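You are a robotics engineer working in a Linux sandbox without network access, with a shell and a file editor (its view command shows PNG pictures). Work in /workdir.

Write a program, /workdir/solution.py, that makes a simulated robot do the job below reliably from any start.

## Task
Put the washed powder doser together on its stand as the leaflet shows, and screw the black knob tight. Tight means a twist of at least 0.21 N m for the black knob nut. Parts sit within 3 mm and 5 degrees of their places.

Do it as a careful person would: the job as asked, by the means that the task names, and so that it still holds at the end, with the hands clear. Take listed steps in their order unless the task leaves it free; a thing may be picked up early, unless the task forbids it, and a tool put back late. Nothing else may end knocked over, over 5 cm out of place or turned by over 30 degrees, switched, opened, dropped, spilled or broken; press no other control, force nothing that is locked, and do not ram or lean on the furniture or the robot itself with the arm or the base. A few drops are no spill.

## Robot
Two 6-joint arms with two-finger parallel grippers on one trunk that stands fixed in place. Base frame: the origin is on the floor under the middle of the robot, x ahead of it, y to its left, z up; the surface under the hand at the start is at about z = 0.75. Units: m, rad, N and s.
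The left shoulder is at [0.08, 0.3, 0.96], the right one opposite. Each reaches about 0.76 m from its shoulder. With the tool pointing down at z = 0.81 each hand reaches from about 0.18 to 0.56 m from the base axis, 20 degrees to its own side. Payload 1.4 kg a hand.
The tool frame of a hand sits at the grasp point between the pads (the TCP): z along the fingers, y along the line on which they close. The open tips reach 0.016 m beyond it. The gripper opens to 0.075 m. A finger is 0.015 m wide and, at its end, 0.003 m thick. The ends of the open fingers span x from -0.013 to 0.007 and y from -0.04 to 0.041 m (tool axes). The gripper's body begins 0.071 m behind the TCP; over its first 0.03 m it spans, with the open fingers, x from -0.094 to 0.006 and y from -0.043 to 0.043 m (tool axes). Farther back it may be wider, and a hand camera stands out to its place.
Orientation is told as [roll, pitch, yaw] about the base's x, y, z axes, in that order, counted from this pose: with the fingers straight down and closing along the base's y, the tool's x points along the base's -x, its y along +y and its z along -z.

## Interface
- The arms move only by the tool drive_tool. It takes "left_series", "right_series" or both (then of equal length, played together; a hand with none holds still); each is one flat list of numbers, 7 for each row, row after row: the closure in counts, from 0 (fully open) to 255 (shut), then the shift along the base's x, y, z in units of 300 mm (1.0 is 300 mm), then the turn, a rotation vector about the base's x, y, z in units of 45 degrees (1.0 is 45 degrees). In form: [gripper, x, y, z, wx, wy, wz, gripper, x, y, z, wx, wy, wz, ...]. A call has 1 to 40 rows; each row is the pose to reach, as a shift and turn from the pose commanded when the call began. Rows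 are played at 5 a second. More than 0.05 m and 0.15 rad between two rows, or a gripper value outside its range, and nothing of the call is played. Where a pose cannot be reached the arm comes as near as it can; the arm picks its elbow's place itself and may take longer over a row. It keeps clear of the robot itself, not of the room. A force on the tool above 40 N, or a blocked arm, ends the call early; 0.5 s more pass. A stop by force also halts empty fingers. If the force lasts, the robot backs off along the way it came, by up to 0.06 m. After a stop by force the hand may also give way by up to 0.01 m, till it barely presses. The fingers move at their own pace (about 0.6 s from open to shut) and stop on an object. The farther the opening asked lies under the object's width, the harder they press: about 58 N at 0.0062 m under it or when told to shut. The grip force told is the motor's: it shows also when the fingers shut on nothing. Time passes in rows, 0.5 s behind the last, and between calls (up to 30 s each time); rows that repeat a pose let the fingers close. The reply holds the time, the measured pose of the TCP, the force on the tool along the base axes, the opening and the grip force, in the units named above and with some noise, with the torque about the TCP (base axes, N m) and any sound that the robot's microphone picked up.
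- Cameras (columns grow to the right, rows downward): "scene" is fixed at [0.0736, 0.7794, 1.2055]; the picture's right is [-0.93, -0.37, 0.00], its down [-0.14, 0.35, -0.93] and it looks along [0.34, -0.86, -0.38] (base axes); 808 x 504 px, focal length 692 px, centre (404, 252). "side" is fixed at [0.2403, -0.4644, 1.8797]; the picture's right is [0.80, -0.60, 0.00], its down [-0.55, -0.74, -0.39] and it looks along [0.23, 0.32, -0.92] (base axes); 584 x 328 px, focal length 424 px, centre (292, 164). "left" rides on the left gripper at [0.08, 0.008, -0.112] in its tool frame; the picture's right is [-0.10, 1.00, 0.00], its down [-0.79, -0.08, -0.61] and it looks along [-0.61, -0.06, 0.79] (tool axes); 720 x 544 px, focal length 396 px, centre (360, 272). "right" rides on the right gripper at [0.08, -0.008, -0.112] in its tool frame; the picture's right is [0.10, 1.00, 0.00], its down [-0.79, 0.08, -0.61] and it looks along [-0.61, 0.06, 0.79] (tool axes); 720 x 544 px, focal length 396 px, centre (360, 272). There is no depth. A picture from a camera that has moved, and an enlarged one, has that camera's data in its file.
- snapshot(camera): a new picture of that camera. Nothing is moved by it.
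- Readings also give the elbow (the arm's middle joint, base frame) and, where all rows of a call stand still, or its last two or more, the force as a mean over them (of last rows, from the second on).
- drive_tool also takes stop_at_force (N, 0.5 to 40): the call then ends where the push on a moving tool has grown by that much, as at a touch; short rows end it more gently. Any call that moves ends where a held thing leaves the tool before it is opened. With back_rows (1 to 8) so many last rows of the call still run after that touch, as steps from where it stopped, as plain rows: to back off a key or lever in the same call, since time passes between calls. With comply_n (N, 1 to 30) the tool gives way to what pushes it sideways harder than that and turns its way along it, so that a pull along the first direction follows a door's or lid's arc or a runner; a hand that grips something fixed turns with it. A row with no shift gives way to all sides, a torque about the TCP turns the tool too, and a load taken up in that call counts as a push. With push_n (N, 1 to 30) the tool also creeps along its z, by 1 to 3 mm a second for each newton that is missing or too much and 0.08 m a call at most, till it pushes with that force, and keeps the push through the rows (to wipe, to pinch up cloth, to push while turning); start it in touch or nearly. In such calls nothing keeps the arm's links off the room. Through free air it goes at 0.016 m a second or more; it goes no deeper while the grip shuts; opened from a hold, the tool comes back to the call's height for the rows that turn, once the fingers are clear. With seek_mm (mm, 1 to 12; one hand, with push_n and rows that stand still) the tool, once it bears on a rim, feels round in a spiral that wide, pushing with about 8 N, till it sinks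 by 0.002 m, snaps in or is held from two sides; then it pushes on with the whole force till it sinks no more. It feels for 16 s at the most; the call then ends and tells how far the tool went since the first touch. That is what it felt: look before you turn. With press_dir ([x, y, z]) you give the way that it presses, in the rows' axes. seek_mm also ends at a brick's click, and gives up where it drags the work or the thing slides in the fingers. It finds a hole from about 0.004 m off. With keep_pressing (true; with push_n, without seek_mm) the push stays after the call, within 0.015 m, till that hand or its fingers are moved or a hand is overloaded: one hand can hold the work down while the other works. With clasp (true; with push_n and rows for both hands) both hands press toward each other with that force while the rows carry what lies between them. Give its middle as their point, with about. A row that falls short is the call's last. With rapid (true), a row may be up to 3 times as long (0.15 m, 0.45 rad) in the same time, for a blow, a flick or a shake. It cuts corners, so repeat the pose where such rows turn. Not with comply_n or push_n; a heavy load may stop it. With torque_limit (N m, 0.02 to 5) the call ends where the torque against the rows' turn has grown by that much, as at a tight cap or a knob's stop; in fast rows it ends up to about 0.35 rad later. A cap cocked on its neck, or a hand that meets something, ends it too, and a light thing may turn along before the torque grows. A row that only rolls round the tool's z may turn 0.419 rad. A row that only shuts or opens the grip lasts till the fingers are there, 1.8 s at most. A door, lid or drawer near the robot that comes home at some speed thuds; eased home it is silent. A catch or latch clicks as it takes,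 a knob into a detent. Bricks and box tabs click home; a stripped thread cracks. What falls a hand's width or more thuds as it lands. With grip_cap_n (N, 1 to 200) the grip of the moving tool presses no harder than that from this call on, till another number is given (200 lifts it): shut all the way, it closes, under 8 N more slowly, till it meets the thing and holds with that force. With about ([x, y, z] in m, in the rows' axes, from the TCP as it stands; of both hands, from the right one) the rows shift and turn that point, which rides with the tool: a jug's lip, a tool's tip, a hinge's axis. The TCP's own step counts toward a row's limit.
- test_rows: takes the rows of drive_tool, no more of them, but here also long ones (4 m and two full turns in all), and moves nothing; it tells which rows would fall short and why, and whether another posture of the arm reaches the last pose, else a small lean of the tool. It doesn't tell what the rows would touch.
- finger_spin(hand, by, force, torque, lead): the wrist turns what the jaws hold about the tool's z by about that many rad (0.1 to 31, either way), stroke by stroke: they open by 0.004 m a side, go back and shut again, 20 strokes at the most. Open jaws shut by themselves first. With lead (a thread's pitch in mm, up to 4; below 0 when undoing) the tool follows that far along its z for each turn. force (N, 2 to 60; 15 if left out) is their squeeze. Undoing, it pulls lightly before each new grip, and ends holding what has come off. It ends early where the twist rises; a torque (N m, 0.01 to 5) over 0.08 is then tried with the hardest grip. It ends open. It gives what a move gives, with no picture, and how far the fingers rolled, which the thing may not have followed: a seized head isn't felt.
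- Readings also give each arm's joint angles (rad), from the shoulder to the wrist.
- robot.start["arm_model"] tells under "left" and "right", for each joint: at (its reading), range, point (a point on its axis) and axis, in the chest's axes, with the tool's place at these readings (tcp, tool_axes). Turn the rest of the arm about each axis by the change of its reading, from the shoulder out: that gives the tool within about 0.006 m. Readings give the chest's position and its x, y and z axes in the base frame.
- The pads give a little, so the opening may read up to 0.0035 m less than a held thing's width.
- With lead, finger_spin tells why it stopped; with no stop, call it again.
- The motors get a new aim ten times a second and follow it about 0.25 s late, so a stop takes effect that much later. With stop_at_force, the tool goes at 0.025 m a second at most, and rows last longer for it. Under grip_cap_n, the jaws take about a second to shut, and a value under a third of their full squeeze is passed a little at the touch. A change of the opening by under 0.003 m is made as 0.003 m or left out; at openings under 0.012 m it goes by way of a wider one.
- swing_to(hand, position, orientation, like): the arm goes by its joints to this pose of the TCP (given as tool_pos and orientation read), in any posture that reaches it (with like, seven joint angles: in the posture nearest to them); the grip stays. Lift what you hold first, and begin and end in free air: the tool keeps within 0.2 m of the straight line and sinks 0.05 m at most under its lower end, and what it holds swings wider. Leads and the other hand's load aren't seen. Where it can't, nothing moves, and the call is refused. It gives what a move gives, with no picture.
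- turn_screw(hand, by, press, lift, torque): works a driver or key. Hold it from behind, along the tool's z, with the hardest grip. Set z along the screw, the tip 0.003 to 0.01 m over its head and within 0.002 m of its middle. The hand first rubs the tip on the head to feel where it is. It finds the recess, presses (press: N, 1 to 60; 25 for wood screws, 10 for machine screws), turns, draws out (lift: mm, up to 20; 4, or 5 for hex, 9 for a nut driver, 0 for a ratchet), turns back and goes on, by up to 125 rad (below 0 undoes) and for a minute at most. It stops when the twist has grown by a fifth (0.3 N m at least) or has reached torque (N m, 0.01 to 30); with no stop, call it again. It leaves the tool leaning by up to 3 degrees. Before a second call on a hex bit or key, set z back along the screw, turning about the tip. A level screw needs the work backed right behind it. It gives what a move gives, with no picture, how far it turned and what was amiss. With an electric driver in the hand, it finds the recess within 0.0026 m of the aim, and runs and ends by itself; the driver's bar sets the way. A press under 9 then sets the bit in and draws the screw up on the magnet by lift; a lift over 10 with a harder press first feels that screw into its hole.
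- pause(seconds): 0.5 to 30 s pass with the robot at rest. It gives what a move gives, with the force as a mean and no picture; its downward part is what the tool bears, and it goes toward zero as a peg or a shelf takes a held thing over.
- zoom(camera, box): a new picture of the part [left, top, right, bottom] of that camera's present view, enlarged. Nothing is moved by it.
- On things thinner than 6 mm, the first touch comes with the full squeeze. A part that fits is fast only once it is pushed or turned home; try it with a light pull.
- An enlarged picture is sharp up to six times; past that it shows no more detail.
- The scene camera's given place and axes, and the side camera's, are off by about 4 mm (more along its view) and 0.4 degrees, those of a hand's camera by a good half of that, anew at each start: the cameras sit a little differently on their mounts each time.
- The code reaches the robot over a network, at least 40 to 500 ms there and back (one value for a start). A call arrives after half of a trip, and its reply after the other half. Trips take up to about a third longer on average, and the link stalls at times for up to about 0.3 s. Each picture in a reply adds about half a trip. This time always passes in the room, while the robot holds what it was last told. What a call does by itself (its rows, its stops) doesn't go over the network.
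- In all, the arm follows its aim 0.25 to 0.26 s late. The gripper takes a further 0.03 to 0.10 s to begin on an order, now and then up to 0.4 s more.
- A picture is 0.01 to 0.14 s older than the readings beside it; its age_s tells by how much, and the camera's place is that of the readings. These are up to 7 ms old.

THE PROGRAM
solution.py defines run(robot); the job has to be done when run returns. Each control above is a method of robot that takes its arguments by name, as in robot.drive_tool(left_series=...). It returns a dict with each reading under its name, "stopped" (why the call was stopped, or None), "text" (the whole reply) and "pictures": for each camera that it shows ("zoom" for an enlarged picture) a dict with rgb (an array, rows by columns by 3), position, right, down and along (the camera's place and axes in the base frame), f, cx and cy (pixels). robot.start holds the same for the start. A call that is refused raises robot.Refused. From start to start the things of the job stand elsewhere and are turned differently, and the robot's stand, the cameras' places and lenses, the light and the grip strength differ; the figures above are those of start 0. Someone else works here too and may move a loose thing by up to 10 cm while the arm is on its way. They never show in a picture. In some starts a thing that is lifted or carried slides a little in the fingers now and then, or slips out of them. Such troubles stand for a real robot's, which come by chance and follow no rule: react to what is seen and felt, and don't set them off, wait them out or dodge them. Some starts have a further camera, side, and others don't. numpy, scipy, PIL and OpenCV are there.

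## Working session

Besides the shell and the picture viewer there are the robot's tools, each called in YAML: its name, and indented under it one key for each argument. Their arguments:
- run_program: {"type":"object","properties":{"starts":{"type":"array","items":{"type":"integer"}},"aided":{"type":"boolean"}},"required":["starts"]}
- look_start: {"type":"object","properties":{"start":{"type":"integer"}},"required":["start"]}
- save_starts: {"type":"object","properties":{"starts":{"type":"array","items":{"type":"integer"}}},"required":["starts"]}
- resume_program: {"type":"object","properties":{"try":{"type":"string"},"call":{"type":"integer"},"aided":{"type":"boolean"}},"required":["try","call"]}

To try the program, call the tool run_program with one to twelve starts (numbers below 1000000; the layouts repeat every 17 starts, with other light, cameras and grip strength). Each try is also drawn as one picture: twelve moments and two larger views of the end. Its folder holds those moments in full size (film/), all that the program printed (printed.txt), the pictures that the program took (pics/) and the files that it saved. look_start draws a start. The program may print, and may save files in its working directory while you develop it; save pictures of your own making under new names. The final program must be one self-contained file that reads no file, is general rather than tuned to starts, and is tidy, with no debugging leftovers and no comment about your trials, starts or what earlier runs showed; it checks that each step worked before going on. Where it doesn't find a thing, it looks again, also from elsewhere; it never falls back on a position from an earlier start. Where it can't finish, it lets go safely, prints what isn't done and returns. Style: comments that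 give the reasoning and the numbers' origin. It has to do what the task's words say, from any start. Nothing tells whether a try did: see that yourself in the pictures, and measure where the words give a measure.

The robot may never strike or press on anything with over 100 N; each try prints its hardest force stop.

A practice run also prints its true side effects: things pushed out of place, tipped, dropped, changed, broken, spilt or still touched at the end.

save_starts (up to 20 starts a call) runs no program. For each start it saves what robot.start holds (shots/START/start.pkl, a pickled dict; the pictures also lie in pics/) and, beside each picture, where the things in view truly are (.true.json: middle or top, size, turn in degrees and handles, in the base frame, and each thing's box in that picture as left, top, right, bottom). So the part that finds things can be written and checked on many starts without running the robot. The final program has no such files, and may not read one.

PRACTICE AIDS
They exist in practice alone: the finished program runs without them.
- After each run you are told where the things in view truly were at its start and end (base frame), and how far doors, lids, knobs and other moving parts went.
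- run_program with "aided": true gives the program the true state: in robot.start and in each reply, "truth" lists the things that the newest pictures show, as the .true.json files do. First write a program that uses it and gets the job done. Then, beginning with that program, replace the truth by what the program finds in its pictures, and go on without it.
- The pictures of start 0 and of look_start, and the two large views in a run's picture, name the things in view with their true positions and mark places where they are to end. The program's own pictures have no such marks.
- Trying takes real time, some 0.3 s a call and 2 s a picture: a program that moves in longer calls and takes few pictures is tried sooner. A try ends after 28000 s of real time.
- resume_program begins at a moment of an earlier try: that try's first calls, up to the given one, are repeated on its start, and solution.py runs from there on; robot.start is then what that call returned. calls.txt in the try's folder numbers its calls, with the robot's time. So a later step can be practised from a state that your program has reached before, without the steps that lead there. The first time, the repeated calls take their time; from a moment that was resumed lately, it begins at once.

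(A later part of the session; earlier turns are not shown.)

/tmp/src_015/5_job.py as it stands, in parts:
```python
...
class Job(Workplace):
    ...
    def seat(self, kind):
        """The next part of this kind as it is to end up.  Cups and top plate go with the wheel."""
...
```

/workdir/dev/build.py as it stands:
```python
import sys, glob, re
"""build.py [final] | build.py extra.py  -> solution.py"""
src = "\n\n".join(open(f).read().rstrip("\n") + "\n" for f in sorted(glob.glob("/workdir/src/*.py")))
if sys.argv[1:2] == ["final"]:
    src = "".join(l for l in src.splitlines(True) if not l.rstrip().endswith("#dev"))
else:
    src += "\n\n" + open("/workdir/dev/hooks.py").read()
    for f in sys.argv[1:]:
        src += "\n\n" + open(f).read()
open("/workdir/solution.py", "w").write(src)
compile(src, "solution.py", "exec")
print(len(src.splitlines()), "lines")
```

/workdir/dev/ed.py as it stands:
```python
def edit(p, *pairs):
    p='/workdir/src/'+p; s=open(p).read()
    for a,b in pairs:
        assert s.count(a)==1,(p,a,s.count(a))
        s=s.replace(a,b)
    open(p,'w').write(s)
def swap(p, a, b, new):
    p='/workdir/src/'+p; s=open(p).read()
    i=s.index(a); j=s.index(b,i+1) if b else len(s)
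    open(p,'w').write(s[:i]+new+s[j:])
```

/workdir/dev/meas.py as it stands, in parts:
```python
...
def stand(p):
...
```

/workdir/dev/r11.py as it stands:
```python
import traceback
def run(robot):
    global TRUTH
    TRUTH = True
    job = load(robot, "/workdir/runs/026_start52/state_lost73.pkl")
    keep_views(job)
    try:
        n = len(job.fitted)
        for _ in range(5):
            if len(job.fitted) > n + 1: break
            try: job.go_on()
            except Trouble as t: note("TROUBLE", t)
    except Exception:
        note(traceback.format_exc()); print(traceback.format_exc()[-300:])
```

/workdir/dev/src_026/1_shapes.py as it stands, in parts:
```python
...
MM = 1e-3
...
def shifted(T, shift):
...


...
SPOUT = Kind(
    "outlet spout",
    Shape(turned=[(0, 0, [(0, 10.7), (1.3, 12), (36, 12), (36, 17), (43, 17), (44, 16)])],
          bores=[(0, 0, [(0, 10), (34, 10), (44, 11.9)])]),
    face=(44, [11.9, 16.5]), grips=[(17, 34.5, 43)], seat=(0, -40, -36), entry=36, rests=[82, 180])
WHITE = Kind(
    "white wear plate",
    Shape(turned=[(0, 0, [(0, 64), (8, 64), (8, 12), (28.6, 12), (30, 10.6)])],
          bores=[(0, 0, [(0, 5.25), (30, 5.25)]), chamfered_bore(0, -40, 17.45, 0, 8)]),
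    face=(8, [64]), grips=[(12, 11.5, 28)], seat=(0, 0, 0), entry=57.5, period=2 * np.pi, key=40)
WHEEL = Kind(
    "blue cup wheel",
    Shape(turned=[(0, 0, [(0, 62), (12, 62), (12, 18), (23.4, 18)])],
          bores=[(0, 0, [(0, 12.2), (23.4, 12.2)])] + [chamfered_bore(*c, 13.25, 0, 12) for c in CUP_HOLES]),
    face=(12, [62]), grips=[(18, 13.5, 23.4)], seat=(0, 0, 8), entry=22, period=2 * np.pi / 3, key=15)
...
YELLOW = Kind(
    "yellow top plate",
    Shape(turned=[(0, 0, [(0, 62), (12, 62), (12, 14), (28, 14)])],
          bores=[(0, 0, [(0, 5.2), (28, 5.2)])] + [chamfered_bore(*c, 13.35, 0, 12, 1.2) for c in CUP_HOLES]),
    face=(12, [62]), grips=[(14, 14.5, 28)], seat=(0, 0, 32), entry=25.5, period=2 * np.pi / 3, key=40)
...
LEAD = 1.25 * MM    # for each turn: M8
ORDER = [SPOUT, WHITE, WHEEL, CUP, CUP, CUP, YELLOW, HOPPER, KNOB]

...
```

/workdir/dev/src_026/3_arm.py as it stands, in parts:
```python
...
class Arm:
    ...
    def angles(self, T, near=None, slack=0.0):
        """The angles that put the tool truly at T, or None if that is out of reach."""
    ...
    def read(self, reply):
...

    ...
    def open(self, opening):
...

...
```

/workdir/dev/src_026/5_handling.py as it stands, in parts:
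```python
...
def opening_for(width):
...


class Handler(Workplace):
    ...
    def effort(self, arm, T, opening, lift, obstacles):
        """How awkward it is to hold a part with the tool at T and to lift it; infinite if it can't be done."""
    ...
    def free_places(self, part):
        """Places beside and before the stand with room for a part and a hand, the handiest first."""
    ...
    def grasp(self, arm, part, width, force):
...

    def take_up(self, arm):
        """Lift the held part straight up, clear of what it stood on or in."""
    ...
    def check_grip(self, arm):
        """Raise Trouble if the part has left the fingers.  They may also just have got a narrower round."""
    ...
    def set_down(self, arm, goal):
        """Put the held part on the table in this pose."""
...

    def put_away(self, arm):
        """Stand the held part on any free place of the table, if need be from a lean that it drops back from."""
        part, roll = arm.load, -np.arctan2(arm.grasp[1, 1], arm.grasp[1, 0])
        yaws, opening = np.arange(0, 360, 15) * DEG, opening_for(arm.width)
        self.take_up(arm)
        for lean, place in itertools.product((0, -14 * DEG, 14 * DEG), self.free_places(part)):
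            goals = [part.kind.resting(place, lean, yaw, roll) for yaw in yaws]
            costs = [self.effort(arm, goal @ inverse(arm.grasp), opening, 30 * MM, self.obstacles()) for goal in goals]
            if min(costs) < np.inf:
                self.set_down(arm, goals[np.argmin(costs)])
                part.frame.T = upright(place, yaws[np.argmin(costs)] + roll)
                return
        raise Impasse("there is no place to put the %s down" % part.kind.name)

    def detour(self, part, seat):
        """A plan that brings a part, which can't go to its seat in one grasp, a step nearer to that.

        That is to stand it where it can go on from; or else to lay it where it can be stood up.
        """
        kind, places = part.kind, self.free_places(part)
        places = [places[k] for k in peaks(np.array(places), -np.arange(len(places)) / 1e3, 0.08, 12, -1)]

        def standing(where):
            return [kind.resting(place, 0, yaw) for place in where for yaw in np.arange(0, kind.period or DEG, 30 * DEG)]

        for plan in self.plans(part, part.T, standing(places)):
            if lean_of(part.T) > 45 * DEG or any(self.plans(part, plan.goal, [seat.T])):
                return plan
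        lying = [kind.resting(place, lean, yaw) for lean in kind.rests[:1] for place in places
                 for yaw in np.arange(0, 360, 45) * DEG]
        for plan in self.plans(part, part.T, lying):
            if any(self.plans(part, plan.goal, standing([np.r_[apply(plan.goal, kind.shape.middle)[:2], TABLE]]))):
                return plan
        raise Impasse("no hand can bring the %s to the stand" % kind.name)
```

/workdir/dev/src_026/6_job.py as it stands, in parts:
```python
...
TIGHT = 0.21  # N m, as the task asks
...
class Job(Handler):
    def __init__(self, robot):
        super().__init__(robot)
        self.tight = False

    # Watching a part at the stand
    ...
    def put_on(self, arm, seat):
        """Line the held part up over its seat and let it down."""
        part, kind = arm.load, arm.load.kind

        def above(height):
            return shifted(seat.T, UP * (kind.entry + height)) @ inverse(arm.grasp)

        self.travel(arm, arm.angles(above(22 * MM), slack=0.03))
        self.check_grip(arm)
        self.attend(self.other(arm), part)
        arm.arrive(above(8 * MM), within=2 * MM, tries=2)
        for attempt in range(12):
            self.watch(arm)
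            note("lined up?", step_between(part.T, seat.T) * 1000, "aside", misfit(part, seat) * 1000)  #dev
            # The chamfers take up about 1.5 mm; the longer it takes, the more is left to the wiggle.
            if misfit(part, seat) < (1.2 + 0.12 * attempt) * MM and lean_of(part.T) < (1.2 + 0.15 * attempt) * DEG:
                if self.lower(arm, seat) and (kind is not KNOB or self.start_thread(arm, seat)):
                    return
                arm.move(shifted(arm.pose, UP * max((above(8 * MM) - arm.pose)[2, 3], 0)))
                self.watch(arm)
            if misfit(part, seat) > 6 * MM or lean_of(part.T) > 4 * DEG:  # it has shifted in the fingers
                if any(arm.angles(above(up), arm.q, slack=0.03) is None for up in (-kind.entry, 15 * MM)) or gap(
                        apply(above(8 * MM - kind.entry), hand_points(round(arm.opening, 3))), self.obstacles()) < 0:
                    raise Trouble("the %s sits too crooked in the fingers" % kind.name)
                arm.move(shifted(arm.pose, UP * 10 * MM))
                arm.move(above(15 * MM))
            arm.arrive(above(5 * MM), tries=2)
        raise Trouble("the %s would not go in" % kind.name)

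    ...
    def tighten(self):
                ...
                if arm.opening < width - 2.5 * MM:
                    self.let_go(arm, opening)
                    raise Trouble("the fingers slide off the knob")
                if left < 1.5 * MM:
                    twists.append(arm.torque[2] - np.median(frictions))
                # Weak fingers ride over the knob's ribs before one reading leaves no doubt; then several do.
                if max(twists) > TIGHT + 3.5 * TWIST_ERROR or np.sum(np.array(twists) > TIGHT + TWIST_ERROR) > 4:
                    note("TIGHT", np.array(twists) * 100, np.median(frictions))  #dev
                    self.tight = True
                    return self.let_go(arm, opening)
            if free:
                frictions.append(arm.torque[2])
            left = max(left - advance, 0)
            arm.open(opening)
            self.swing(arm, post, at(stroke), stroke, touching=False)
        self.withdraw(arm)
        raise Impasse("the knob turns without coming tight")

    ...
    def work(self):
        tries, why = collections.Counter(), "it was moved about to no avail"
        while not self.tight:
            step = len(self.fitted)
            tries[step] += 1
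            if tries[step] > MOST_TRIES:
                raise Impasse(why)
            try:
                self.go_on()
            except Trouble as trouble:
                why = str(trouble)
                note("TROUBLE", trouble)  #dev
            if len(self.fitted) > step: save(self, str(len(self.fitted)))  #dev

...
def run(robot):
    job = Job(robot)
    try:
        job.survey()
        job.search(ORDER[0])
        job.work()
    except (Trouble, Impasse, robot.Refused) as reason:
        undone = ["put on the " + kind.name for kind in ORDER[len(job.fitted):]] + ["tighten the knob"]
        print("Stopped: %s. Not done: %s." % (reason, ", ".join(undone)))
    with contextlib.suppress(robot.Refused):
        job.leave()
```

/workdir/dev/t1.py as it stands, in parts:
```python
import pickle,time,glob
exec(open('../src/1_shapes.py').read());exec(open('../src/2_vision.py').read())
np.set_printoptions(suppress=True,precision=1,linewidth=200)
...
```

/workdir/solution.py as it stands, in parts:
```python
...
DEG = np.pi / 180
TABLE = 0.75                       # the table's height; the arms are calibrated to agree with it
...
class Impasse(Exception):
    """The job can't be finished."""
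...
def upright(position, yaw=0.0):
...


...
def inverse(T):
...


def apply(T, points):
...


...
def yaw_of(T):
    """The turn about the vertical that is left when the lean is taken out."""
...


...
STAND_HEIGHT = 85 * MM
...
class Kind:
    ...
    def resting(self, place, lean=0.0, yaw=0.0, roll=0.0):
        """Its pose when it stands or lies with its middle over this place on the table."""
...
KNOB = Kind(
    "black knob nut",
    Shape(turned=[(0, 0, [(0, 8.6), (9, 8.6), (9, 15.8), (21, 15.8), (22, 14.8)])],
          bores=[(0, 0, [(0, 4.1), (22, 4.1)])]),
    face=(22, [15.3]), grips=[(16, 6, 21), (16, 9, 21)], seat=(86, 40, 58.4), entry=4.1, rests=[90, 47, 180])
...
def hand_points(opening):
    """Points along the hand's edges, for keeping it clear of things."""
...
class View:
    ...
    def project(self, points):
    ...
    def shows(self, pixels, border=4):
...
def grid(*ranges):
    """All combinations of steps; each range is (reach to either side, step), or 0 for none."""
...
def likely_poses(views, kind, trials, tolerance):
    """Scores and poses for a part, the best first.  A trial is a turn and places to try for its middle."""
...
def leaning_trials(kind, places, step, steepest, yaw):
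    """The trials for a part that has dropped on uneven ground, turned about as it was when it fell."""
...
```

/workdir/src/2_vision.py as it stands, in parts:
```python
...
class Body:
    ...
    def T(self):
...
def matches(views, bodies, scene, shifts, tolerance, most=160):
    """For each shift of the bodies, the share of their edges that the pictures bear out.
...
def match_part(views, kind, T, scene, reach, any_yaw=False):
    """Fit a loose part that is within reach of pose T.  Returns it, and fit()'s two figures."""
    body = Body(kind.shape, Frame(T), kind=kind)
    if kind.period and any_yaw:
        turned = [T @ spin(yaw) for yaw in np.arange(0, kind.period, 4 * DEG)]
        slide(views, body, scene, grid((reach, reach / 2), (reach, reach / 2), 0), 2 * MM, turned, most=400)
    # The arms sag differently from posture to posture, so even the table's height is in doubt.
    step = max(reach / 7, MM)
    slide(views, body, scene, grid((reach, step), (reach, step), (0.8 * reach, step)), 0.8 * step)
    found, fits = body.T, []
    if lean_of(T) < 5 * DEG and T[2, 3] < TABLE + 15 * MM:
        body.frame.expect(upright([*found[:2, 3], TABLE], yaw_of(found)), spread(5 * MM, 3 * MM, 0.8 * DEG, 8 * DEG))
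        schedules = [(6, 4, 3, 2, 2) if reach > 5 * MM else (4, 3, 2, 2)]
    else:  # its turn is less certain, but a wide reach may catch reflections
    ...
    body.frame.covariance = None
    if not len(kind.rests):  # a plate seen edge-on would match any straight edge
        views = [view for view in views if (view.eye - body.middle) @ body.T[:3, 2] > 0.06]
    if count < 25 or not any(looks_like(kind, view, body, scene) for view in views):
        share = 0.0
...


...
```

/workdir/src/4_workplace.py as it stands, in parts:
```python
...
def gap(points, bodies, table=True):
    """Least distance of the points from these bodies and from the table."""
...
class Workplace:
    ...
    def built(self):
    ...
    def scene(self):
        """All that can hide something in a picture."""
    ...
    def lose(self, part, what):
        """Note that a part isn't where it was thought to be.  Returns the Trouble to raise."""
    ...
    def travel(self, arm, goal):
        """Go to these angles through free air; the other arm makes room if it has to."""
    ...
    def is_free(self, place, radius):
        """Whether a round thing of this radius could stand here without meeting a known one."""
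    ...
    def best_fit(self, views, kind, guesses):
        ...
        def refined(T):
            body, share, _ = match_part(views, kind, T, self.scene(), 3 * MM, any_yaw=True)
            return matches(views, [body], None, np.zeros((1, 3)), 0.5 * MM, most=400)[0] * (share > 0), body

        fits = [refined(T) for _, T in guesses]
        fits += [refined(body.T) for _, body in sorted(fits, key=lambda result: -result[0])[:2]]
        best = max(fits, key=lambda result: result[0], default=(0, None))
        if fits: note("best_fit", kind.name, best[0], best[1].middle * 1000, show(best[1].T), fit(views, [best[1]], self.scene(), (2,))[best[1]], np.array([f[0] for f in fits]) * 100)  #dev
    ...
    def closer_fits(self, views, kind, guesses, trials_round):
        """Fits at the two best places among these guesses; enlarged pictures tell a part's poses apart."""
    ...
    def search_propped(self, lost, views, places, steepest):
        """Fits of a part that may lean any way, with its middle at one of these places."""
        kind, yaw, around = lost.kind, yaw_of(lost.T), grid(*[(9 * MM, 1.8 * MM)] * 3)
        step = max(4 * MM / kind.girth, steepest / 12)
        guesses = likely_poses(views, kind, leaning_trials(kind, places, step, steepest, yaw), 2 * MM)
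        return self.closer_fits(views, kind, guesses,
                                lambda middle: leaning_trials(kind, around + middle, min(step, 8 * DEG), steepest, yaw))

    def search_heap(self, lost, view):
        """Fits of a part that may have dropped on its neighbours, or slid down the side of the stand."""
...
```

```bash
cd /workdir; cat > /tmp/e.py <<'E'
exec(open('dev/ed.py').read())
edit('2_vision.py',
('''    if not len(kind.rests):  # a plate seen edge-on would match any straight edge
        views = [view for view in views if (view.eye - body.middle) @ body.T[:3, 2] > 0.06]
''',''))
edit('4_workplace.py',
('''            body, share, _ = match_part(views, kind, T, self.scene(), 3 * MM, any_yaw=True)
            return matches(views, [body], None, np.zeros((1, 3)), 0.5 * MM, most=400)[0] * (share > 0), body
''','''            body, share, _ = match_part(views, kind, T, self.scene(), 3 * MM, any_yaw=True)
            edge_on = all((view.eye - body.middle) @ body.T[:3, 2] < 0.06 for view in views)
            if not share or edge_on and kind in PLATES:  # seen so, a plate matches any straight edge
                return 0.0, body
            return matches(views, [body], None, np.zeros((1, 3)), 0.5 * MM, most=400)[0], body
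'''))
edit('1_shapes.py',('ORDER = [SPOUT,','PLATES = [WHITE, WHEEL, YELLOW]\nORDER = [SPOUT,'))
E
python3 /tmp/e.py; python3 dev/build.py dev/state.py dev/r2.py dev/r11.py
```

```text
2275 lines
```

resume_program:
  try: "026_start52"
  call: 73
  aided: true

```text
start 52: the program ran to its end; ended at 372 s after 83 calls; force stops 0; side effects: none; picture: runs/028_start52/film.png
truly, at the start (base frame, m): outlet spout middle [0.398, 0.182, 0.772], turned -79.0 degrees; white wear plate middle [0.569, 0.26, 0.765], turned -42.0 degrees; blue cup wheel middle [0.463, 0.328, 0.762], turned -70.0 degrees; measuring cup middle [0.497, -0.049, 0.768], turned -50.0 degrees; measuring cup middle [0.464, -0.157, 0.768], turned -103.0 degrees; measuring cup middle [0.532, -0.273, 0.768], turned -97.0 degrees; yellow top plate middle [0.666, -0.176, 0.764], turned -97.0 degrees; powder hopper middle [0.668, -0.37, 0.791], turned 27.0 degrees; black knob nut middle [0.505, 0.065, 0.761], turned 130.0 degrees; berry powder tub middle [0.68, 0.42, 0.806], turned -80.0 degrees; orange powder tub middle [0.709, 0.299, 0.806], turned -92.0 degrees; leaflet middle [0.834, -0.232, 0.899], turned -77.0 degrees
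truly, at the end (base frame, m): outlet spout middle [0.572, 0.035, 0.821], turned -110.0 degrees; white wear plate middle [0.611, 0.044, 0.85], turned -77.0 degrees; blue cup wheel middle [0.611, 0.045, 0.855], turned -77.0 degrees; measuring cup middle [0.497, -0.049, 0.768], turned -50.0 degrees; measuring cup middle [0.464, -0.157, 0.768], turned -103.0 degrees; measuring cup middle [0.532, -0.273, 0.768], turned -97.0 degrees; yellow top plate middle [0.666, -0.176, 0.764], turned -97.0 degrees; powder hopper middle [0.668, -0.37, 0.791], turned 27.0 degrees; black knob nut middle [0.505, 0.065, 0.761], turned 130.0 degrees; orange powder tub middle [0.709, 0.299, 0.806], turned -92.0 degrees; leaflet middle [0.834, -0.232, 0.899], turned -77.0 degrees; berry powder tub middle [0.68, 0.42, 0.806], turned -80.0 degrees
```

```bash
cd /workdir; python3 dev/build.py final; awk 'length>118{print FILENAME": "FNR": "length": "$0}' solution.py; python3 - <<'E'
import ast,re,collections
src=open('/workdir/solution.py').read(); t=ast.parse(src)
names=collections.Counter(re.findall(r'[A-Za-z_]\w*',re.sub(r'#.*','',src)))
defs=set()
for n in ast.walk(t):
    if isinstance(n,(ast.FunctionDef,ast.ClassDef)): defs.add(n.name)
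    if isinstance(n,ast.Name) and isinstance(n.ctx,ast.Store): defs.add(n.id)
    if isinstance(n,ast.Attribute) and isinstance(n.ctx,ast.Store): defs.add(n.attr)
    if isinstance(n,ast.arg): defs.add(n.arg)
print([d for d in defs if names[d]<2])
for f in ast.walk(t):
    if isinstance(f,ast.FunctionDef):
        st={n.id for n in ast.walk(f) if isinstance(n,ast.Name) and isinstance(n.ctx,ast.Store)}|{a.arg for a in f.args.args}
        ld={n.id for n in ast.walk(f) if isinstance(n,ast.Name) and isinstance(n.ctx,ast.Load)}
        if st-ld-{'_','self'}: print(f.name,st-ld)
E
grep -n "note(\|overlay\|save(\|show(" solution.py; python3 -m pyflakes solution.py 2>&1 | head
```

```text
2124 lines
solution.py: 940: 120:                 self.command = self.q + np.clip(self.command - self.q, self.centre - self.band, self.centre + self.band)
solution.py: 1120: 119:             seats = [seat for seat in seats if all(np.linalg.norm(seat.middle - b.middle) > 0.02 for b in self.fitted)]
solution.py: 1128: 121:         self.loose, self.fitted = ([body for body in bodies if body is not part] for bodies in (self.loose, self.fitted))
solution.py: 1283: 120:             pull = -normal @ np.concatenate([x for arm in self.arms for x in (arm.offsets, arm.flange)] + [np.zeros(3)])
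solution.py: 1382: 123:                     if self.is_free(place, kind.girth) and all(np.linalg.norm(place - b.T[:3, 3]) > 8 * MM for b in found):
solution.py: 1395: 148:                 again, share, count = match_part([view], body.kind, body.T, self.scene(), 4 * MM, any_yaw=view.shows(view.project(body.middle), 60))
solution.py: 1449: 120:                                 lambda middle: leaning_trials(kind, around + middle, min(step, 8 * DEG), steepest, yaw))
solution.py: 1594: 119:             if kind is KNOB and T[2, 3] > TABLE + STAND_HEIGHT:  # from the right, which leaves room for its first turn
solution.py: 1598: 123:         grasps = [(grip, tilt) for grip in kind.grips for tilt in np.arange(-175, 181, 5) * DEG  # that meet no other round
solution.py: 1738: 119:             costs = [self.effort(arm, goal @ inverse(arm.grasp), opening, 30 * MM, self.obstacles()) for goal in goals]
solution.py: 1754: 121:             return [kind.resting(place, 0, yaw) for place in where for yaw in np.arange(0, kind.period or DEG, 30 * DEG)]
solution.py: 1907: 122:         floor = max(0, 2 * MM - gap(apply(seat.T @ inverse(arm.grasp), hand_points(round(arm.opening, 3))), self.built()))
[]
python3.13: No module named pyflakes
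```

```bash
cd /workdir; cat > /tmp/e.py <<'E'
exec(open('dev/ed.py').read())
edit('3_arm.py',
('''                self.command = self.q + np.clip(self.command - self.q, self.centre - self.band, self.centre + self.band)
''','''                self.command = np.clip(self.command, self.q + self.centre - self.band, self.q + self.centre + self.band)
'''.replace('''                self.command = np.clip(self.command, self.q + self.centre - self.band, self.q + self.centre + self.band)
''','''                neutral = self.q + self.centre
                self.command = np.clip(self.command, neutral - self.band, neutral + self.band)
''')))
edit('4_workplace.py',
('''            seats = [seat for seat in seats if all(np.linalg.norm(seat.middle - b.middle) > 0.02 for b in self.fitted)]
''','''            seats = [seat for seat in seats
                     if all(np.linalg.norm(seat.middle - body.middle) > 0.02 for body in self.fitted)]
'''),
('''        self.loose, self.fitted = ([body for body in bodies if body is not part] for bodies in (self.loose, self.fitted))
''','''        self.loose = [body for body in self.loose if body is not part]
        self.fitted = [body for body in self.fitted if body is not part]
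'''),
('''            pull = -normal @ np.concatenate([x for arm in self.arms for x in (arm.offsets, arm.flange)] + [np.zeros(3)])
''','''            pull = -normal @ np.r_[np.ravel([(arm.offsets, arm.flange) for arm in self.arms]), 0, 0, 0]
'''),
('''                    if self.is_free(place, kind.girth) and all(np.linalg.norm(place - b.T[:3, 3]) > 8 * MM for b in found):
''','''                    new = all(np.linalg.norm(place - body.T[:3, 3]) > 8 * MM for body in found)
                    if new and self.is_free(place, kind.girth):
'''),
('''                again, share, count = match_part([view], body.kind, body.T, self.scene(), 4 * MM, any_yaw=view.shows(view.project(body.middle), 60))
''','''                whole = view.shows(view.project(body.middle), border=60)
                again, share, count = match_part([view], body.kind, body.T, self.scene(), 4 * MM, any_yaw=whole)
'''),
('''        kind, yaw, around = lost.kind, yaw_of(lost.T), grid(*[(9 * MM, 1.8 * MM)] * 3)
        step = max(4 * MM / kind.girth, steepest / 12)
        guesses = likely_poses(views, kind, leaning_trials(kind, places, step, steepest, yaw), 2 * MM)
        return self.closer_fits(views, kind, guesses,
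                                lambda middle: leaning_trials(kind, around + middle, min(step, 8 * DEG), steepest, yaw))
''','''        kind, yaw, around = lost.kind, yaw_of(lost.T), grid(*[(9 * MM, 1.8 * MM)] * 3)
        coarse = max(4 * MM / kind.girth, steepest / 12)
        fine = min(coarse, 8 * DEG)
        guesses = likely_poses(views, kind, leaning_trials(kind, places, coarse, steepest, yaw), 2 * MM)
        return self.closer_fits(views, kind, guesses,
                                lambda middle: leaning_trials(kind, around + middle, fine, steepest, yaw))
'''))
edit('5_handling.py',
('''            if kind is KNOB and T[2, 3] > TABLE + STAND_HEIGHT:  # from the right, which leaves room for its first turn
''','''            if kind is KNOB and T[2, 3] > TABLE + STAND_HEIGHT:  # from the right: that leaves room to turn it
'''),
('''        grasps = [(grip, tilt) for grip in kind.grips for tilt in np.arange(-175, 181, 5) * DEG  # that meet no other round
''','''        # All grasps in which the hand touches the part only at the round that it grips.
        grasps = [(grip, tilt) for grip in kind.grips for tilt in np.arange(-175, 181, 5) * DEG
'''),
('''            return [kind.resting(place, 0, yaw) for place in where for yaw in np.arange(0, kind.period or DEG, 30 * DEG)]
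''','''            yaws = np.arange(0, kind.period or DEG, 30 * DEG)
            return [kind.resting(place, 0, yaw) for place in where for yaw in yaws]
'''))
swap('5_handling.py','    def put_away(self, arm):','    def detour(','''    def put_away(self, arm):
        """Put the held part on any free place of the table, as upright as the grasp allows."""
        part, roll = arm.load, -np.arctan2(arm.grasp[1, 1], arm.grasp[1, 0])
        yaws, opening, obstacles = np.arange(0, 360, 15) * DEG, opening_for(arm.width), self.obstacles()
        self.take_up(arm)
        for lean, place in itertools.product(np.array([0, -14, 14, -45, 45, -90, 90]) * DEG, self.free_places(part)):
            goals = [part.kind.resting(place, lean, yaw, roll) for yaw in yaws]
            costs = [self.effort(arm, goal @ inverse(arm.grasp), opening, 30 * MM, obstacles) for goal in goals]
            if min(costs) < np.inf:
                self.set_down(arm, goals[np.argmin(costs)])
                if abs(lean) > 15 * DEG:  # from less than that, every part drops back on its foot
                    raise self.lose(part, "could not be stood up")
                part.frame.T = upright(place, yaws[np.argmin(costs)] + roll)
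                return
        raise Impasse("there is no place to put the %s down" % part.kind.name)

''')
edit('6_job.py',
('''        floor = max(0, 2 * MM - gap(apply(seat.T @ inverse(arm.grasp), hand_points(round(arm.opening, 3))), self.built()))
''','''        hand = apply(seat.T @ inverse(arm.grasp), hand_points(round(arm.opening, 3)))
        floor = max(0, 2 * MM - gap(hand, self.built()))
'''))
E
python3 /tmp/e.py; python3 dev/build.py final; awk 'length>118{print FILENAME": "FNR": "length": "$0}' solution.py; sed -n 925,945p solution.py
```

```text
2135 lines
            way = step_between(self.chain(last)[2], self.chain(command)[2])
            count = 1 + int(max(np.linalg.norm(way[:3]) / 0.045, np.linalg.norm(way[3:]) / 0.14))
            steps += list(np.linspace(last, command, count + 1)[1:])
            last = command
        for first in range(0, len(steps), 40):
            origin, rows = self.chain(self.command)[2], []
            for self.command in steps[first:first + 40]:
                way = step_between(origin, self.chain(self.command)[2])
                rows += [self.closure, *(way[:3] / 0.3), *(way[3:] / (45 * DEG))]
            reply = self.robot.drive_tool(**{self.name + "_series": [float(x) for x in rows]}, **options)
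            self.read(reply)
            if reply["stopped"]:  # from then on the robot aims at where it is
                self.command, self.last_way = self.q, np.zeros(6)
                return reply["stopped"]
            if SHORT in reply["text"]:  # here it keeps the last aim that it dared to go for
                neutral = self.q + self.centre
                self.command = np.clip(self.command, neutral - self.band, neutral + self.band)
                return SHORT
        return None

    def learn(self, ways, gain):
```

run_program:
  starts: [56,57,58,59,60,61]

```text
start 56: the program ran to its end; ended at 865 s after 432 calls; force stops 0; side effects: none; picture: runs/029_start56/film.png
truly, at the start (base frame, m): outlet spout middle [0.396, 0.143, 0.772], turned -67.0 degrees; white wear plate middle [0.574, 0.244, 0.765], turned -50.0 degrees; blue cup wheel middle [0.463, 0.303, 0.762], turned -72.0 degrees; measuring cup middle [0.504, -0.065, 0.768], turned -62.0 degrees; measuring cup middle [0.481, -0.151, 0.768], turned -89.0 degrees; measuring cup middle [0.503, -0.221, 0.768], turned -107.0 degrees; yellow top plate middle [0.64, -0.204, 0.764], turned -100.0 degrees; powder hopper middle [0.591, -0.39, 0.791], turned 16.0 degrees; black knob nut middle [0.449, 0.075, 0.761], turned 97.0 degrees; berry powder tub middle [0.695, 0.386, 0.806], turned -83.0 degrees; orange powder tub middle [0.718, 0.263, 0.806], turned -95.0 degrees; leaflet middle [0.814, -0.274, 0.899], turned -80.0 degrees
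truly, at the end (base frame, m): outlet spout middle [0.566, 0.006, 0.821], turned -88.0 degrees; white wear plate middle [0.605, 0.014, 0.85], turned -80.0 degrees; blue cup wheel middle [0.606, 0.014, 0.855], turned -80.0 degrees; measuring cup middle [0.619, 0.051, 0.861], turned -63.0 degrees; measuring cup middle [0.632, -0.017, 0.861], turned -91.0 degrees; measuring cup middle [0.566, 0.006, 0.861], turned -90.0 degrees; yellow top plate middle [0.606, 0.013, 0.881], turned -79.0 degrees; powder hopper middle [0.645, 0.021, 0.921], turned 100.0 degrees; black knob nut middle [0.66, -0.064, 0.897], turned 76.0 degrees; berry powder tub middle [0.695, 0.386, 0.806], turned -83.0 degrees

start 57: the program ran to its end; ended at 920 s after 432 calls; force stops 0; side effects: none; picture: runs/029_start57/film.png
truly, at the start (base frame, m): outlet spout middle [0.384, -0.002, 0.772], turned -96.0 degrees; white wear plate middle [0.608, 0.071, 0.765], turned -61.0 degrees; blue cup wheel middle [0.517, 0.182, 0.762], turned -76.0 degrees; measuring cup middle [0.475, -0.163, 0.768], turned -115.0 degrees; measuring cup middle [0.37, -0.254, 0.768], turned -59.0 degrees; measuring cup middle [0.349, -0.394, 0.768], turned -132.0 degrees; yellow top plate middle [0.536, -0.373, 0.764], turned -114.0 degrees; powder hopper middle [0.478, -0.521, 0.791], turned -18.0 degrees; black knob nut middle [0.45, -0.037, 0.761], turned 69.0 degrees; leaflet middle [0.688, -0.449, 0.899], turned -95.0 degrees; berry powder tub middle [0.766, 0.184, 0.806], turned -99.0 degrees; orange powder tub middle [0.752, 0.06, 0.806], turned -111.0 degrees
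truly, at the end (base frame, m): outlet spout middle [0.534, -0.142, 0.821], turned -121.0 degrees; white wear plate middle [0.574, -0.147, 0.85], turned -96.0 degrees; blue cup wheel middle [0.574, -0.146, 0.855], turned -96.0 degrees; measuring cup middle [0.597, -0.114, 0.861], turned -82.0 degrees; measuring cup middle [0.589, -0.183, 0.861], turned -93.0 degrees; measuring cup middle [0.534, -0.142, 0.861], turned -109.0 degrees; yellow top plate middle [0.574, -0.147, 0.881], turned -97.0 degrees; powder hopper middle [0.614, -0.15, 0.921], turned 84.0 degrees; black knob nut middle [0.603, -0.236, 0.897], turned 63.0 degrees; leaflet middle [0.688, -0.449, 0.899], turned -95.0 degrees

start 58: the program ran to its end; ended at 910 s after 468 calls; force stops 0; side effects: none; picture: runs/029_start58/film.png
truly, at the start (base frame, m): outlet spout middle [0.435, 0.211, 0.772], turned -58.0 degrees; white wear plate middle [0.559, 0.276, 0.765], turned -45.0 degrees; blue cup wheel middle [0.393, 0.34, 0.762], turned -63.0 degrees; measuring cup middle [0.43, -0.04, 0.768], turned -82.0 degrees; measuring cup middle [0.451, -0.112, 0.768], turned -80.0 degrees; measuring cup middle [0.508, -0.131, 0.768], turned -80.0 degrees; yellow top plate middle [0.623, -0.148, 0.764], turned -80.0 degrees; powder hopper middle [0.62, -0.365, 0.791], turned 23.0 degrees; black knob nut middle [0.41, 0.132, 0.761], turned 126.0 degrees; berry powder tub middle [0.669, 0.43, 0.806], turned -79.0 degrees; orange powder tub middle [0.699, 0.308, 0.806], turned -91.0 degrees; leaflet middle [0.826, -0.223, 0.899], turned -74.0 degrees
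truly, at the end (base frame, m): outlet spout middle [0.564, 0.043, 0.821], turned -73.0 degrees; white wear plate middle [0.602, 0.053, 0.85], turned -76.0 degrees; blue cup wheel middle [0.602, 0.053, 0.855], turned -76.0 degrees; measuring cup middle [0.613, 0.091, 0.861], turned -87.0 degrees; measuring cup middle [0.563, 0.043, 0.861], turned -54.0 degrees; measuring cup middle [0.63, 0.024, 0.861], turned -76.0 degrees; yellow top plate middle [0.602, 0.053, 0.881], turned -75.0 degrees; powder hopper middle [0.641, 0.062, 0.921], turned 104.0 degrees; black knob nut middle [0.662, -0.021, 0.897], turned 98.0 degrees; berry powder tub middle [0.669, 0.43, 0.806], turned -79.0 degrees; orange powder tub middle [0.699, 0.308, 0.806], turned -91.0 degrees

start 59: the program ran to its end; ended at 961 s after 463 calls; force stops 0; side effects: none; picture: runs/029_start59/film.png
truly, at the start (base frame, m): outlet spout middle [0.384, 0.065, 0.772], turned -80.0 degrees; white wear plate middle [0.584, 0.12, 0.765], turned -56.0 degrees; blue cup wheel middle [0.454, 0.215, 0.762], turned -80.0 degrees; measuring cup middle [0.395, -0.19, 0.768], turned -64.0 degrees; measuring cup middle [0.485, -0.226, 0.768], turned -84.0 degrees; measuring cup middle [0.375, -0.349, 0.768], turned -118.0 degrees; yellow top plate middle [0.564, -0.338, 0.764], turned -109.0 degrees; powder hopper middle [0.48, -0.5, 0.791], turned 4.0 degrees; black knob nut middle [0.41, -0.081, 0.761], turned 77.0 degrees; leaflet middle [0.722, -0.422, 0.899], turned -91.0 degrees; berry powder tub middle [0.73, 0.248, 0.806], turned -94.0 degrees; orange powder tub middle [0.729, 0.123, 0.806], turned -106.0 degrees
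truly, at the end (base frame, m): outlet spout middle [0.532, -0.1, 0.821], turned -75.0 degrees; white wear plate middle [0.572, -0.101, 0.85], turned -90.0 degrees; blue cup wheel middle [0.572, -0.101, 0.855], turned -90.0 degrees; measuring cup middle [0.592, -0.135, 0.861], turned -74.0 degrees; measuring cup middle [0.592, -0.066, 0.861], turned -65.0 degrees; measuring cup middle [0.532, -0.1, 0.861], turned -86.0 degrees; yellow top plate middle [0.572, -0.1, 0.881], turned -91.0 degrees; powder hopper middle [0.612, -0.1, 0.921], turned 89.0 degrees; black knob nut middle [0.611, -0.187, 0.897], turned 71.0 degrees; leaflet middle [0.722, -0.422, 0.899], turned -91.0 degrees

start 60: the program ran to its end; ended at 1043 s after 462 calls; force stops 0; side effects: none; picture: runs/029_start60/film.png
truly, at the start (base frame, m): outlet spout middle [0.406, 0.185, 0.772], turned -55.0 degrees; white wear plate middle [0.563, 0.217, 0.765], turned -47.0 degrees; blue cup wheel middle [0.439, 0.296, 0.762], turned -79.0 degrees; measuring cup middle [0.42, -0.085, 0.768], turned -56.0 degrees; measuring cup middle [0.413, -0.157, 0.768], turned -68.0 degrees; measuring cup middle [0.5, -0.293, 0.768], turned -76.0 degrees; yellow top plate middle [0.6, -0.192, 0.764], turned -97.0 degrees; powder hopper middle [0.542, -0.366, 0.791], turned 11.0 degrees; black knob nut middle [0.375, 0.107, 0.761], turned 78.0 degrees; berry powder tub middle [0.688, 0.366, 0.806], turned -85.0 degrees; orange powder tub middle [0.705, 0.242, 0.806], turned -97.0 degrees; leaflet middle [0.78, -0.298, 0.899], turned -82.0 degrees
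truly, at the end (base frame, m): outlet spout middle [0.544, -0.008, 0.821], turned -72.0 degrees; white wear plate middle [0.583, -0.002, 0.85], turned -81.0 degrees; blue cup wheel middle [0.583, -0.002, 0.855], turned -79.0 degrees; measuring cup middle [0.609, -0.033, 0.861], turned -31.0 degrees; measuring cup middle [0.597, 0.035, 0.861], turned -64.0 degrees; measuring cup middle [0.544, -0.009, 0.861], turned -32.0 degrees; yellow top plate middle [0.584, -0.002, 0.881], turned -81.0 degrees; powder hopper middle [0.623, 0.003, 0.921], turned 98.0 degrees; black knob nut middle [0.635, -0.082, 0.897], turned 65.0 degrees; berry powder tub middle [0.688, 0.366, 0.806], turned -85.0 degrees; orange powder tub middle [0.705, 0.242, 0.806], turned -97.0 degrees

start 61: the program ran to its end; ended at 859 s after 386 calls; force stops 0; side effects: none; picture: runs/029_start61/film.png
truly, at the start (base frame, m): outlet spout middle [0.449, 0.012, 0.772], turned -67.0 degrees; white wear plate middle [0.589, 0.009, 0.765], turned -68.0 degrees; blue cup wheel middle [0.475, 0.14, 0.762], turned -89.0 degrees; measuring cup middle [0.453, -0.204, 0.768], turned -78.0 degrees; measuring cup middle [0.358, -0.37, 0.768], turned -108.0 degrees; measuring cup middle [0.303, -0.456, 0.768], turned -87.0 degrees; yellow top plate middle [0.497, -0.413, 0.764], turned -120.0 degrees; powder hopper middle [0.441, -0.597, 0.791], turned -4.0 degrees; black knob nut middle [0.389, -0.062, 0.761], turned 117.0 degrees; leaflet middle [0.641, -0.532, 0.899], turned -101.0 degrees; berry powder tub middle [0.757, 0.119, 0.806], turned -103.0 degrees
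truly, at the end (base frame, m): outlet spout middle [0.502, -0.19, 0.821], turned -96.0 degrees; white wear plate middle [0.541, -0.197, 0.85], turned -100.0 degrees; blue cup wheel middle [0.541, -0.197, 0.855], turned -100.0 degrees; measuring cup middle [0.555, -0.234, 0.861], turned -61.0 degrees; measuring cup middle [0.567, -0.166, 0.861], turned -27.0 degrees; measuring cup middle [0.502, -0.19, 0.861], turned 23.0 degrees; yellow top plate middle [0.542, -0.197, 0.881], turned -100.0 degrees; powder hopper middle [0.665, -0.267, 0.781], turned 80.0 degrees; black knob nut middle [0.389, -0.062, 0.761], turned 117.0 degrees; leaflet middle [0.642, -0.533, 0.899], turned -101.0 degrees
Stopped: the powder hopper was not found. Not done: put on the powder hopper, put on the black knob nut, tighten the knob.
```

```bash
cd /workdir; ls runs/029_start61 runs/029_start61/film; wc -l runs/029_start61/calls.txt; sed -n 230,330p runs/029_start61/calls.txt | cut -c1-170
```

```text
runs/029_start61:
calls.txt
film
film.png
pics
printed.txt
solution.py

runs/029_start61/film:
00_0s.png
01_24s.png
02_83s.png
03_117s.png
04_153s.png
05_194s.png
06_279s.png
07_350s.png
08_433s.png
09_537s.png
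10_741s.png
11_859s.png
386 runs/029_start61/calls.txt
230 505.9 s snapshot
231 508.2 s drive_tool
232 508.4 s snapshot
233 510.8 s drive_tool
234 511.0 s snapshot
235 513.1 s drive_tool
236 515.3 s drive_tool
237 521.5 s drive_tool
238 529.0 s drive_tool
239 534.6 s drive_tool
240 536.8 s drive_tool
241 539.0 s drive_tool
242 539.2 s zoom
243 539.6 s snapshot
244 542.2 s drive_tool
245 542.5 s zoom
246 542.9 s snapshot
247 545.1 s drive_tool
248 547.0 s drive_tool
249 547.3 s zoom
250 547.7 s snapshot
251 549.3 s drive_tool
252 550.7 s drive_tool
253 554.1 s drive_tool
254 554.3 s zoom
255 554.7 s zoom
256 560.9 s drive_tool
257 564.5 s drive_tool
258 564.8 s snapshot
259 567.1 s drive_tool
260 567.4 s snapshot
261 569.7 s drive_tool
262 570.0 s snapshot
263 571.9 s drive_tool
264 574.1 s drive_tool
265 575.5 s drive_tool
266 576.9 s drive_tool
267 580.2 s drive_tool
268 583.0 s drive_tool
269 584.3 s drive_tool
270 584.6 s snapshot
271 590.9 s drive_tool
272 594.0 s drive_tool
273 594.2 s snapshot
274 596.5 s drive_tool
275 596.8 s snapshot
276 599.1 s drive_tool
277 599.4 s snapshot
278 601.7 s drive_tool
279 602.0 s snapshot
280 604.3 s drive_tool
281 604.6 s snapshot
282 606.9 s drive_tool
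283 607.1 s snapshot
284 609.1 s drive_tool
285 611.2 s drive_tool
286 616.9 s drive_tool
287 619.1 s drive_tool
288 621.3 s drive_tool
289 621.6 s zoom
290 622.0 s snapshot
291 624.6 s drive_tool
292 624.8 s zoom
293 625.2 s snapshot
294 627.4 s drive_tool
295 629.4 s drive_tool
296 631.6 s drive_tool
297 631.8 s zoom
298 632.2 s snapshot
299 633.9 s drive_tool
300 635.2 s drive_tool
301 638.8 s drive_tool
302 639.0 s zoom
303 639.4 s zoom
304 644.3 s drive_tool
305 649.5 s drive_tool
306 649.7 s snapshot
307 653.3 s drive_tool
308 656.9 s drive_tool
309 657.1 s snapshot
310 658.4 s zoom
311 664.2 s drive_tool
312 667.8 s drive_tool
313 668.0 s snapshot
314 670.4 s drive_tool
315 670.6 s snapshot
316 672.9 s drive_tool
317 673.2 s snapshot
318 675.0 s drive_tool
319 677.6 s drive_tool
320 684.7 s drive_tool
321 686.1 s drive_tool
322 687.7 s drive_tool
323 691.0 s drive_tool
324 694.0 s drive_tool
325 700.0 s drive_tool
326 703.6 s drive_tool
327 703.8 s zoom
328 704.2 s zoom
329 705.1 s zoom
330 713.9 s zoom
```

View /workdir/runs/029_start61/film.png

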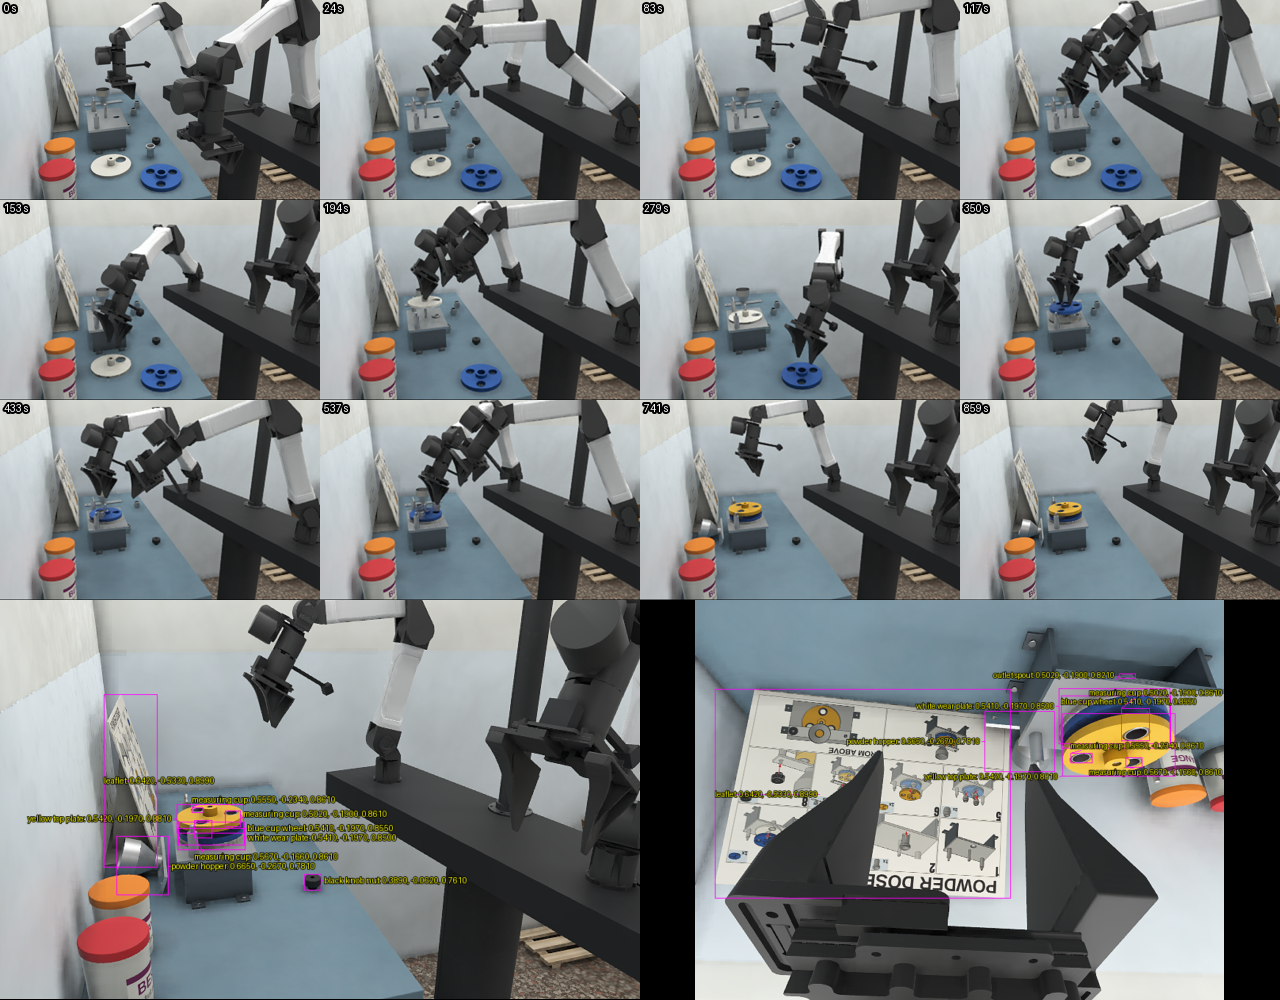

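```bash
cd /workdir; cp solution.py dev/final_029.py; cat > solution.py <<'E'
def run(robot):
    print(robot.start["text"][:900])
E
grep -h -c "slipped out" runs/02[2-6]_start*/log.txt | tr '\n' ' '; echo; grep "slipped out" runs/02[1-6]_start*/log.txt | cut -c6-110
```

```text
6 5 4 5 5 3 0 1 0 0 0 0 1 0 0 0 0 0 0 0 0 0 0 0 0 0 1 0 0 0 
022_start1/log.txt:[44 156s] TROUBLE the black knob nut slipped out of the fingers
022_start1/log.txt:[81 273s] TROUBLE the measuring cup slipped out of the fingers
022_start1/log.txt:[119 419s] TROUBLE the outlet spout slipped out of the fingers
022_start1/log.txt:[154 619s] TROUBLE the powder hopper slipped out of the fingers
022_start1/log.txt:[174 699s] TROUBLE the measuring cup slipped out of the fingers
022_start1/log.txt:[262 912s] TROUBLE the black knob nut slipped out of the fingers
022_start22/log.txt:[44 170s] TROUBLE the black knob nut slipped out of the fingers
022_start22/log.txt:[183 794s] TROUBLE the measuring cup slipped out of the fingers
022_start22/log.txt:[306 1034s] TROUBLE the outlet spout slipped out of the fingers
022_start22/log.txt:[428 1286s] TROUBLE the powder hopper slipped out of the fingers
022_start22/log.txt:[448 1332s] TROUBLE the measuring cup slipped out of the fingers
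022_start24/log.txt:[46 170s] TROUBLE the black knob nut slipped out of the fingers
022_start24/log.txt:[223 964s] TROUBLE the measuring cup slipped out of the fingers
022_start24/log.txt:[269 1044s] TROUBLE the outlet spout slipped out of the fingers
022_start24/log.txt:[388 1260s] TROUBLE the measuring cup slipped out of the fingers
022_start3/log.txt:[44 175s] TROUBLE the black knob nut slipped out of the fingers
022_start3/log.txt:[171 795s] TROUBLE the outlet spout slipped out of the fingers
022_start3/log.txt:[232 967s] TROUBLE the powder hopper slipped out of the fingers
022_start3/log.txt:[253 1018s] TROUBLE the measuring cup slipped out of the fingers
022_start3/log.txt:[275 1136s] TROUBLE the black knob nut slipped out of the fingers
022_start6/log.txt:[44 182s] TROUBLE the black knob nut slipped out of the fingers
022_start6/log.txt:[135 573s] TROUBLE the measuring cup slipped out of the fingers
022_start6/log.txt:[218 836s] TROUBLE the outlet spout slipped out of the fingers
022_start6/log.txt:[290 983s] TROUBLE the powder hopper slipped out of the fingers
022_start6/log.txt:[341 1088s] TROUBLE the measuring cup slipped out of the fingers
022_start9/log.txt:[44 169s] TROUBLE the black knob nut slipped out of the fingers
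022_start9/log.txt:[162 836s] TROUBLE the measuring cup slipped out of the fingers
022_start9/log.txt:[312 1123s] TROUBLE the measuring cup slipped out of the fingers
024_start24/log.txt:[181 605s] TROUBLE the measuring cup slipped out of the fingers
024_start40/log.txt:[82 319s] TROUBLE the white wear plate slipped out of the fingers
026_start52/log.txt:[73 257s] TROUBLE the white wear plate slipped out of the fingers
```

resume_program:
  try: "029_start61"
  call: 320

```text
start 61: the program ran to its end; ended at 685 s after 0 calls; force stops 0; side effects: none; picture: runs/030_start61/film.png
truly, at the start (base frame, m): outlet spout middle [0.449, 0.012, 0.772], turned -67.0 degrees; white wear plate middle [0.589, 0.009, 0.765], turned -68.0 degrees; blue cup wheel middle [0.475, 0.14, 0.762], turned -89.0 degrees; measuring cup middle [0.453, -0.204, 0.768], turned -78.0 degrees; measuring cup middle [0.358, -0.37, 0.768], turned -108.0 degrees; measuring cup middle [0.303, -0.456, 0.768], turned -87.0 degrees; yellow top plate middle [0.497, -0.413, 0.764], turned -120.0 degrees; powder hopper middle [0.441, -0.597, 0.791], turned -4.0 degrees; black knob nut middle [0.389, -0.062, 0.761], turned 117.0 degrees; leaflet middle [0.641, -0.532, 0.899], turned -101.0 degrees; berry powder tub middle [0.757, 0.119, 0.806], turned -103.0 degrees
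truly, at the end (base frame, m): outlet spout middle [0.502, -0.19, 0.821], turned -96.0 degrees; white wear plate middle [0.541, -0.197, 0.85], turned -100.0 degrees; blue cup wheel middle [0.541, -0.197, 0.855], turned -100.0 degrees; measuring cup middle [0.555, -0.234, 0.861], turned -61.0 degrees; measuring cup middle [0.567, -0.166, 0.861], turned -27.0 degrees; measuring cup middle [0.502, -0.19, 0.861], turned 23.0 degrees; yellow top plate middle [0.542, -0.197, 0.881], turned -100.0 degrees; powder hopper middle [0.665, -0.267, 0.781], turned 80.0 degrees; black knob nut middle [0.389, -0.062, 0.761], turned 117.0 degrees; orange powder tub middle [0.734, -0.004, 0.806], turned -115.0 degrees; leaflet middle [0.642, -0.533, 0.899], turned -101.0 degrees; berry powder tub middle [0.757, 0.119, 0.806], turned -103.0 degrees
clock: 684.7
left_tool_pos: [0.4885, -0.0191, 1.0163]
left_orientation: [-0.066, -0.873, -1.23]
left_ft_force: [-0.8, 0.2, 0.0]
left_wrist_torque: [0.03, 0.02, 0.01]
left_gripper_width: 0.0749
left_grip_force: 0.0
left_joint angles: [0.501, 0.585, 0.0, 1.093, 0.778, 0.977, -0.543]
left_elbow: [0.2049, 0.2199, 1.18]
right_tool_pos: [0.5785, -0.2214, 0.9944]
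right_orientation: [-0.063, -0.62, 0.764]
right_ft_force: [1.8, 0.1, 0.8]
right_wrist_torque: [0.03, 0.01, -0.04]
right_gripper_width: 0.0403
right_grip_force: 0.0
right_joint angles: [0.094, 0.672, 0.0, 0.932, 0.991, 1.253, -0.562]
right_elbow: [0.2439, -0.283, 1.1672]
right joints allow a turn about the tool's z of: [2.618, -1.396]
chest position: [-0.0002, -0.0001, 0.9601]
chest axes: [[1.0, 0.0, 0.0], [0.0, 1.0, 0.0], [0.0, 0.0, 1.0]]
stopped in row 29 (right hand): the held thing left the tool; the commanded pose is now the measur
```

```bash
cd /workdir; cat > /tmp/e.py <<'E'
exec(open('dev/ed.py').read())
edit('6_job.py',
('''        self.travel(arm, arm.angles(above(22 * MM), slack=0.03))
        self.check_grip(arm)
''','''        if kind.seat[1] > 0:  # come to a rear seat from the front: no hand fits in behind the stand
            with contextlib.suppress(Trouble):
                self.travel(arm, arm.angles(shifted(above(22 * MM), -70 * MM * self.stand.T[:3, 1])))
            self.check_grip(arm)
        self.travel(arm, arm.angles(above(22 * MM), slack=0.03))
        self.check_grip(arm)
'''),
('''        self.tight = False
''','''        self.twist = 0.0  # what the knob has been tightened with
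'''),
('''                    self.tight = True
''','''                    self.twist = max(twists)
'''),
('        while not self.tight:','        while self.twist < TIGHT:'),
('''                why = str(trouble)
''','''                why = str(trouble)
                print("Trying again: %s." % why)
'''),
('''        job.work()
    except''','''        job.work()
        print("The doser is put together; the knob was tightened with about %.2f N m." % job.twist)
    except'''))
E
python3 /tmp/e.py; python3 dev/build.py dev/state.py dev/r2.py
```

```text
2276 lines
```

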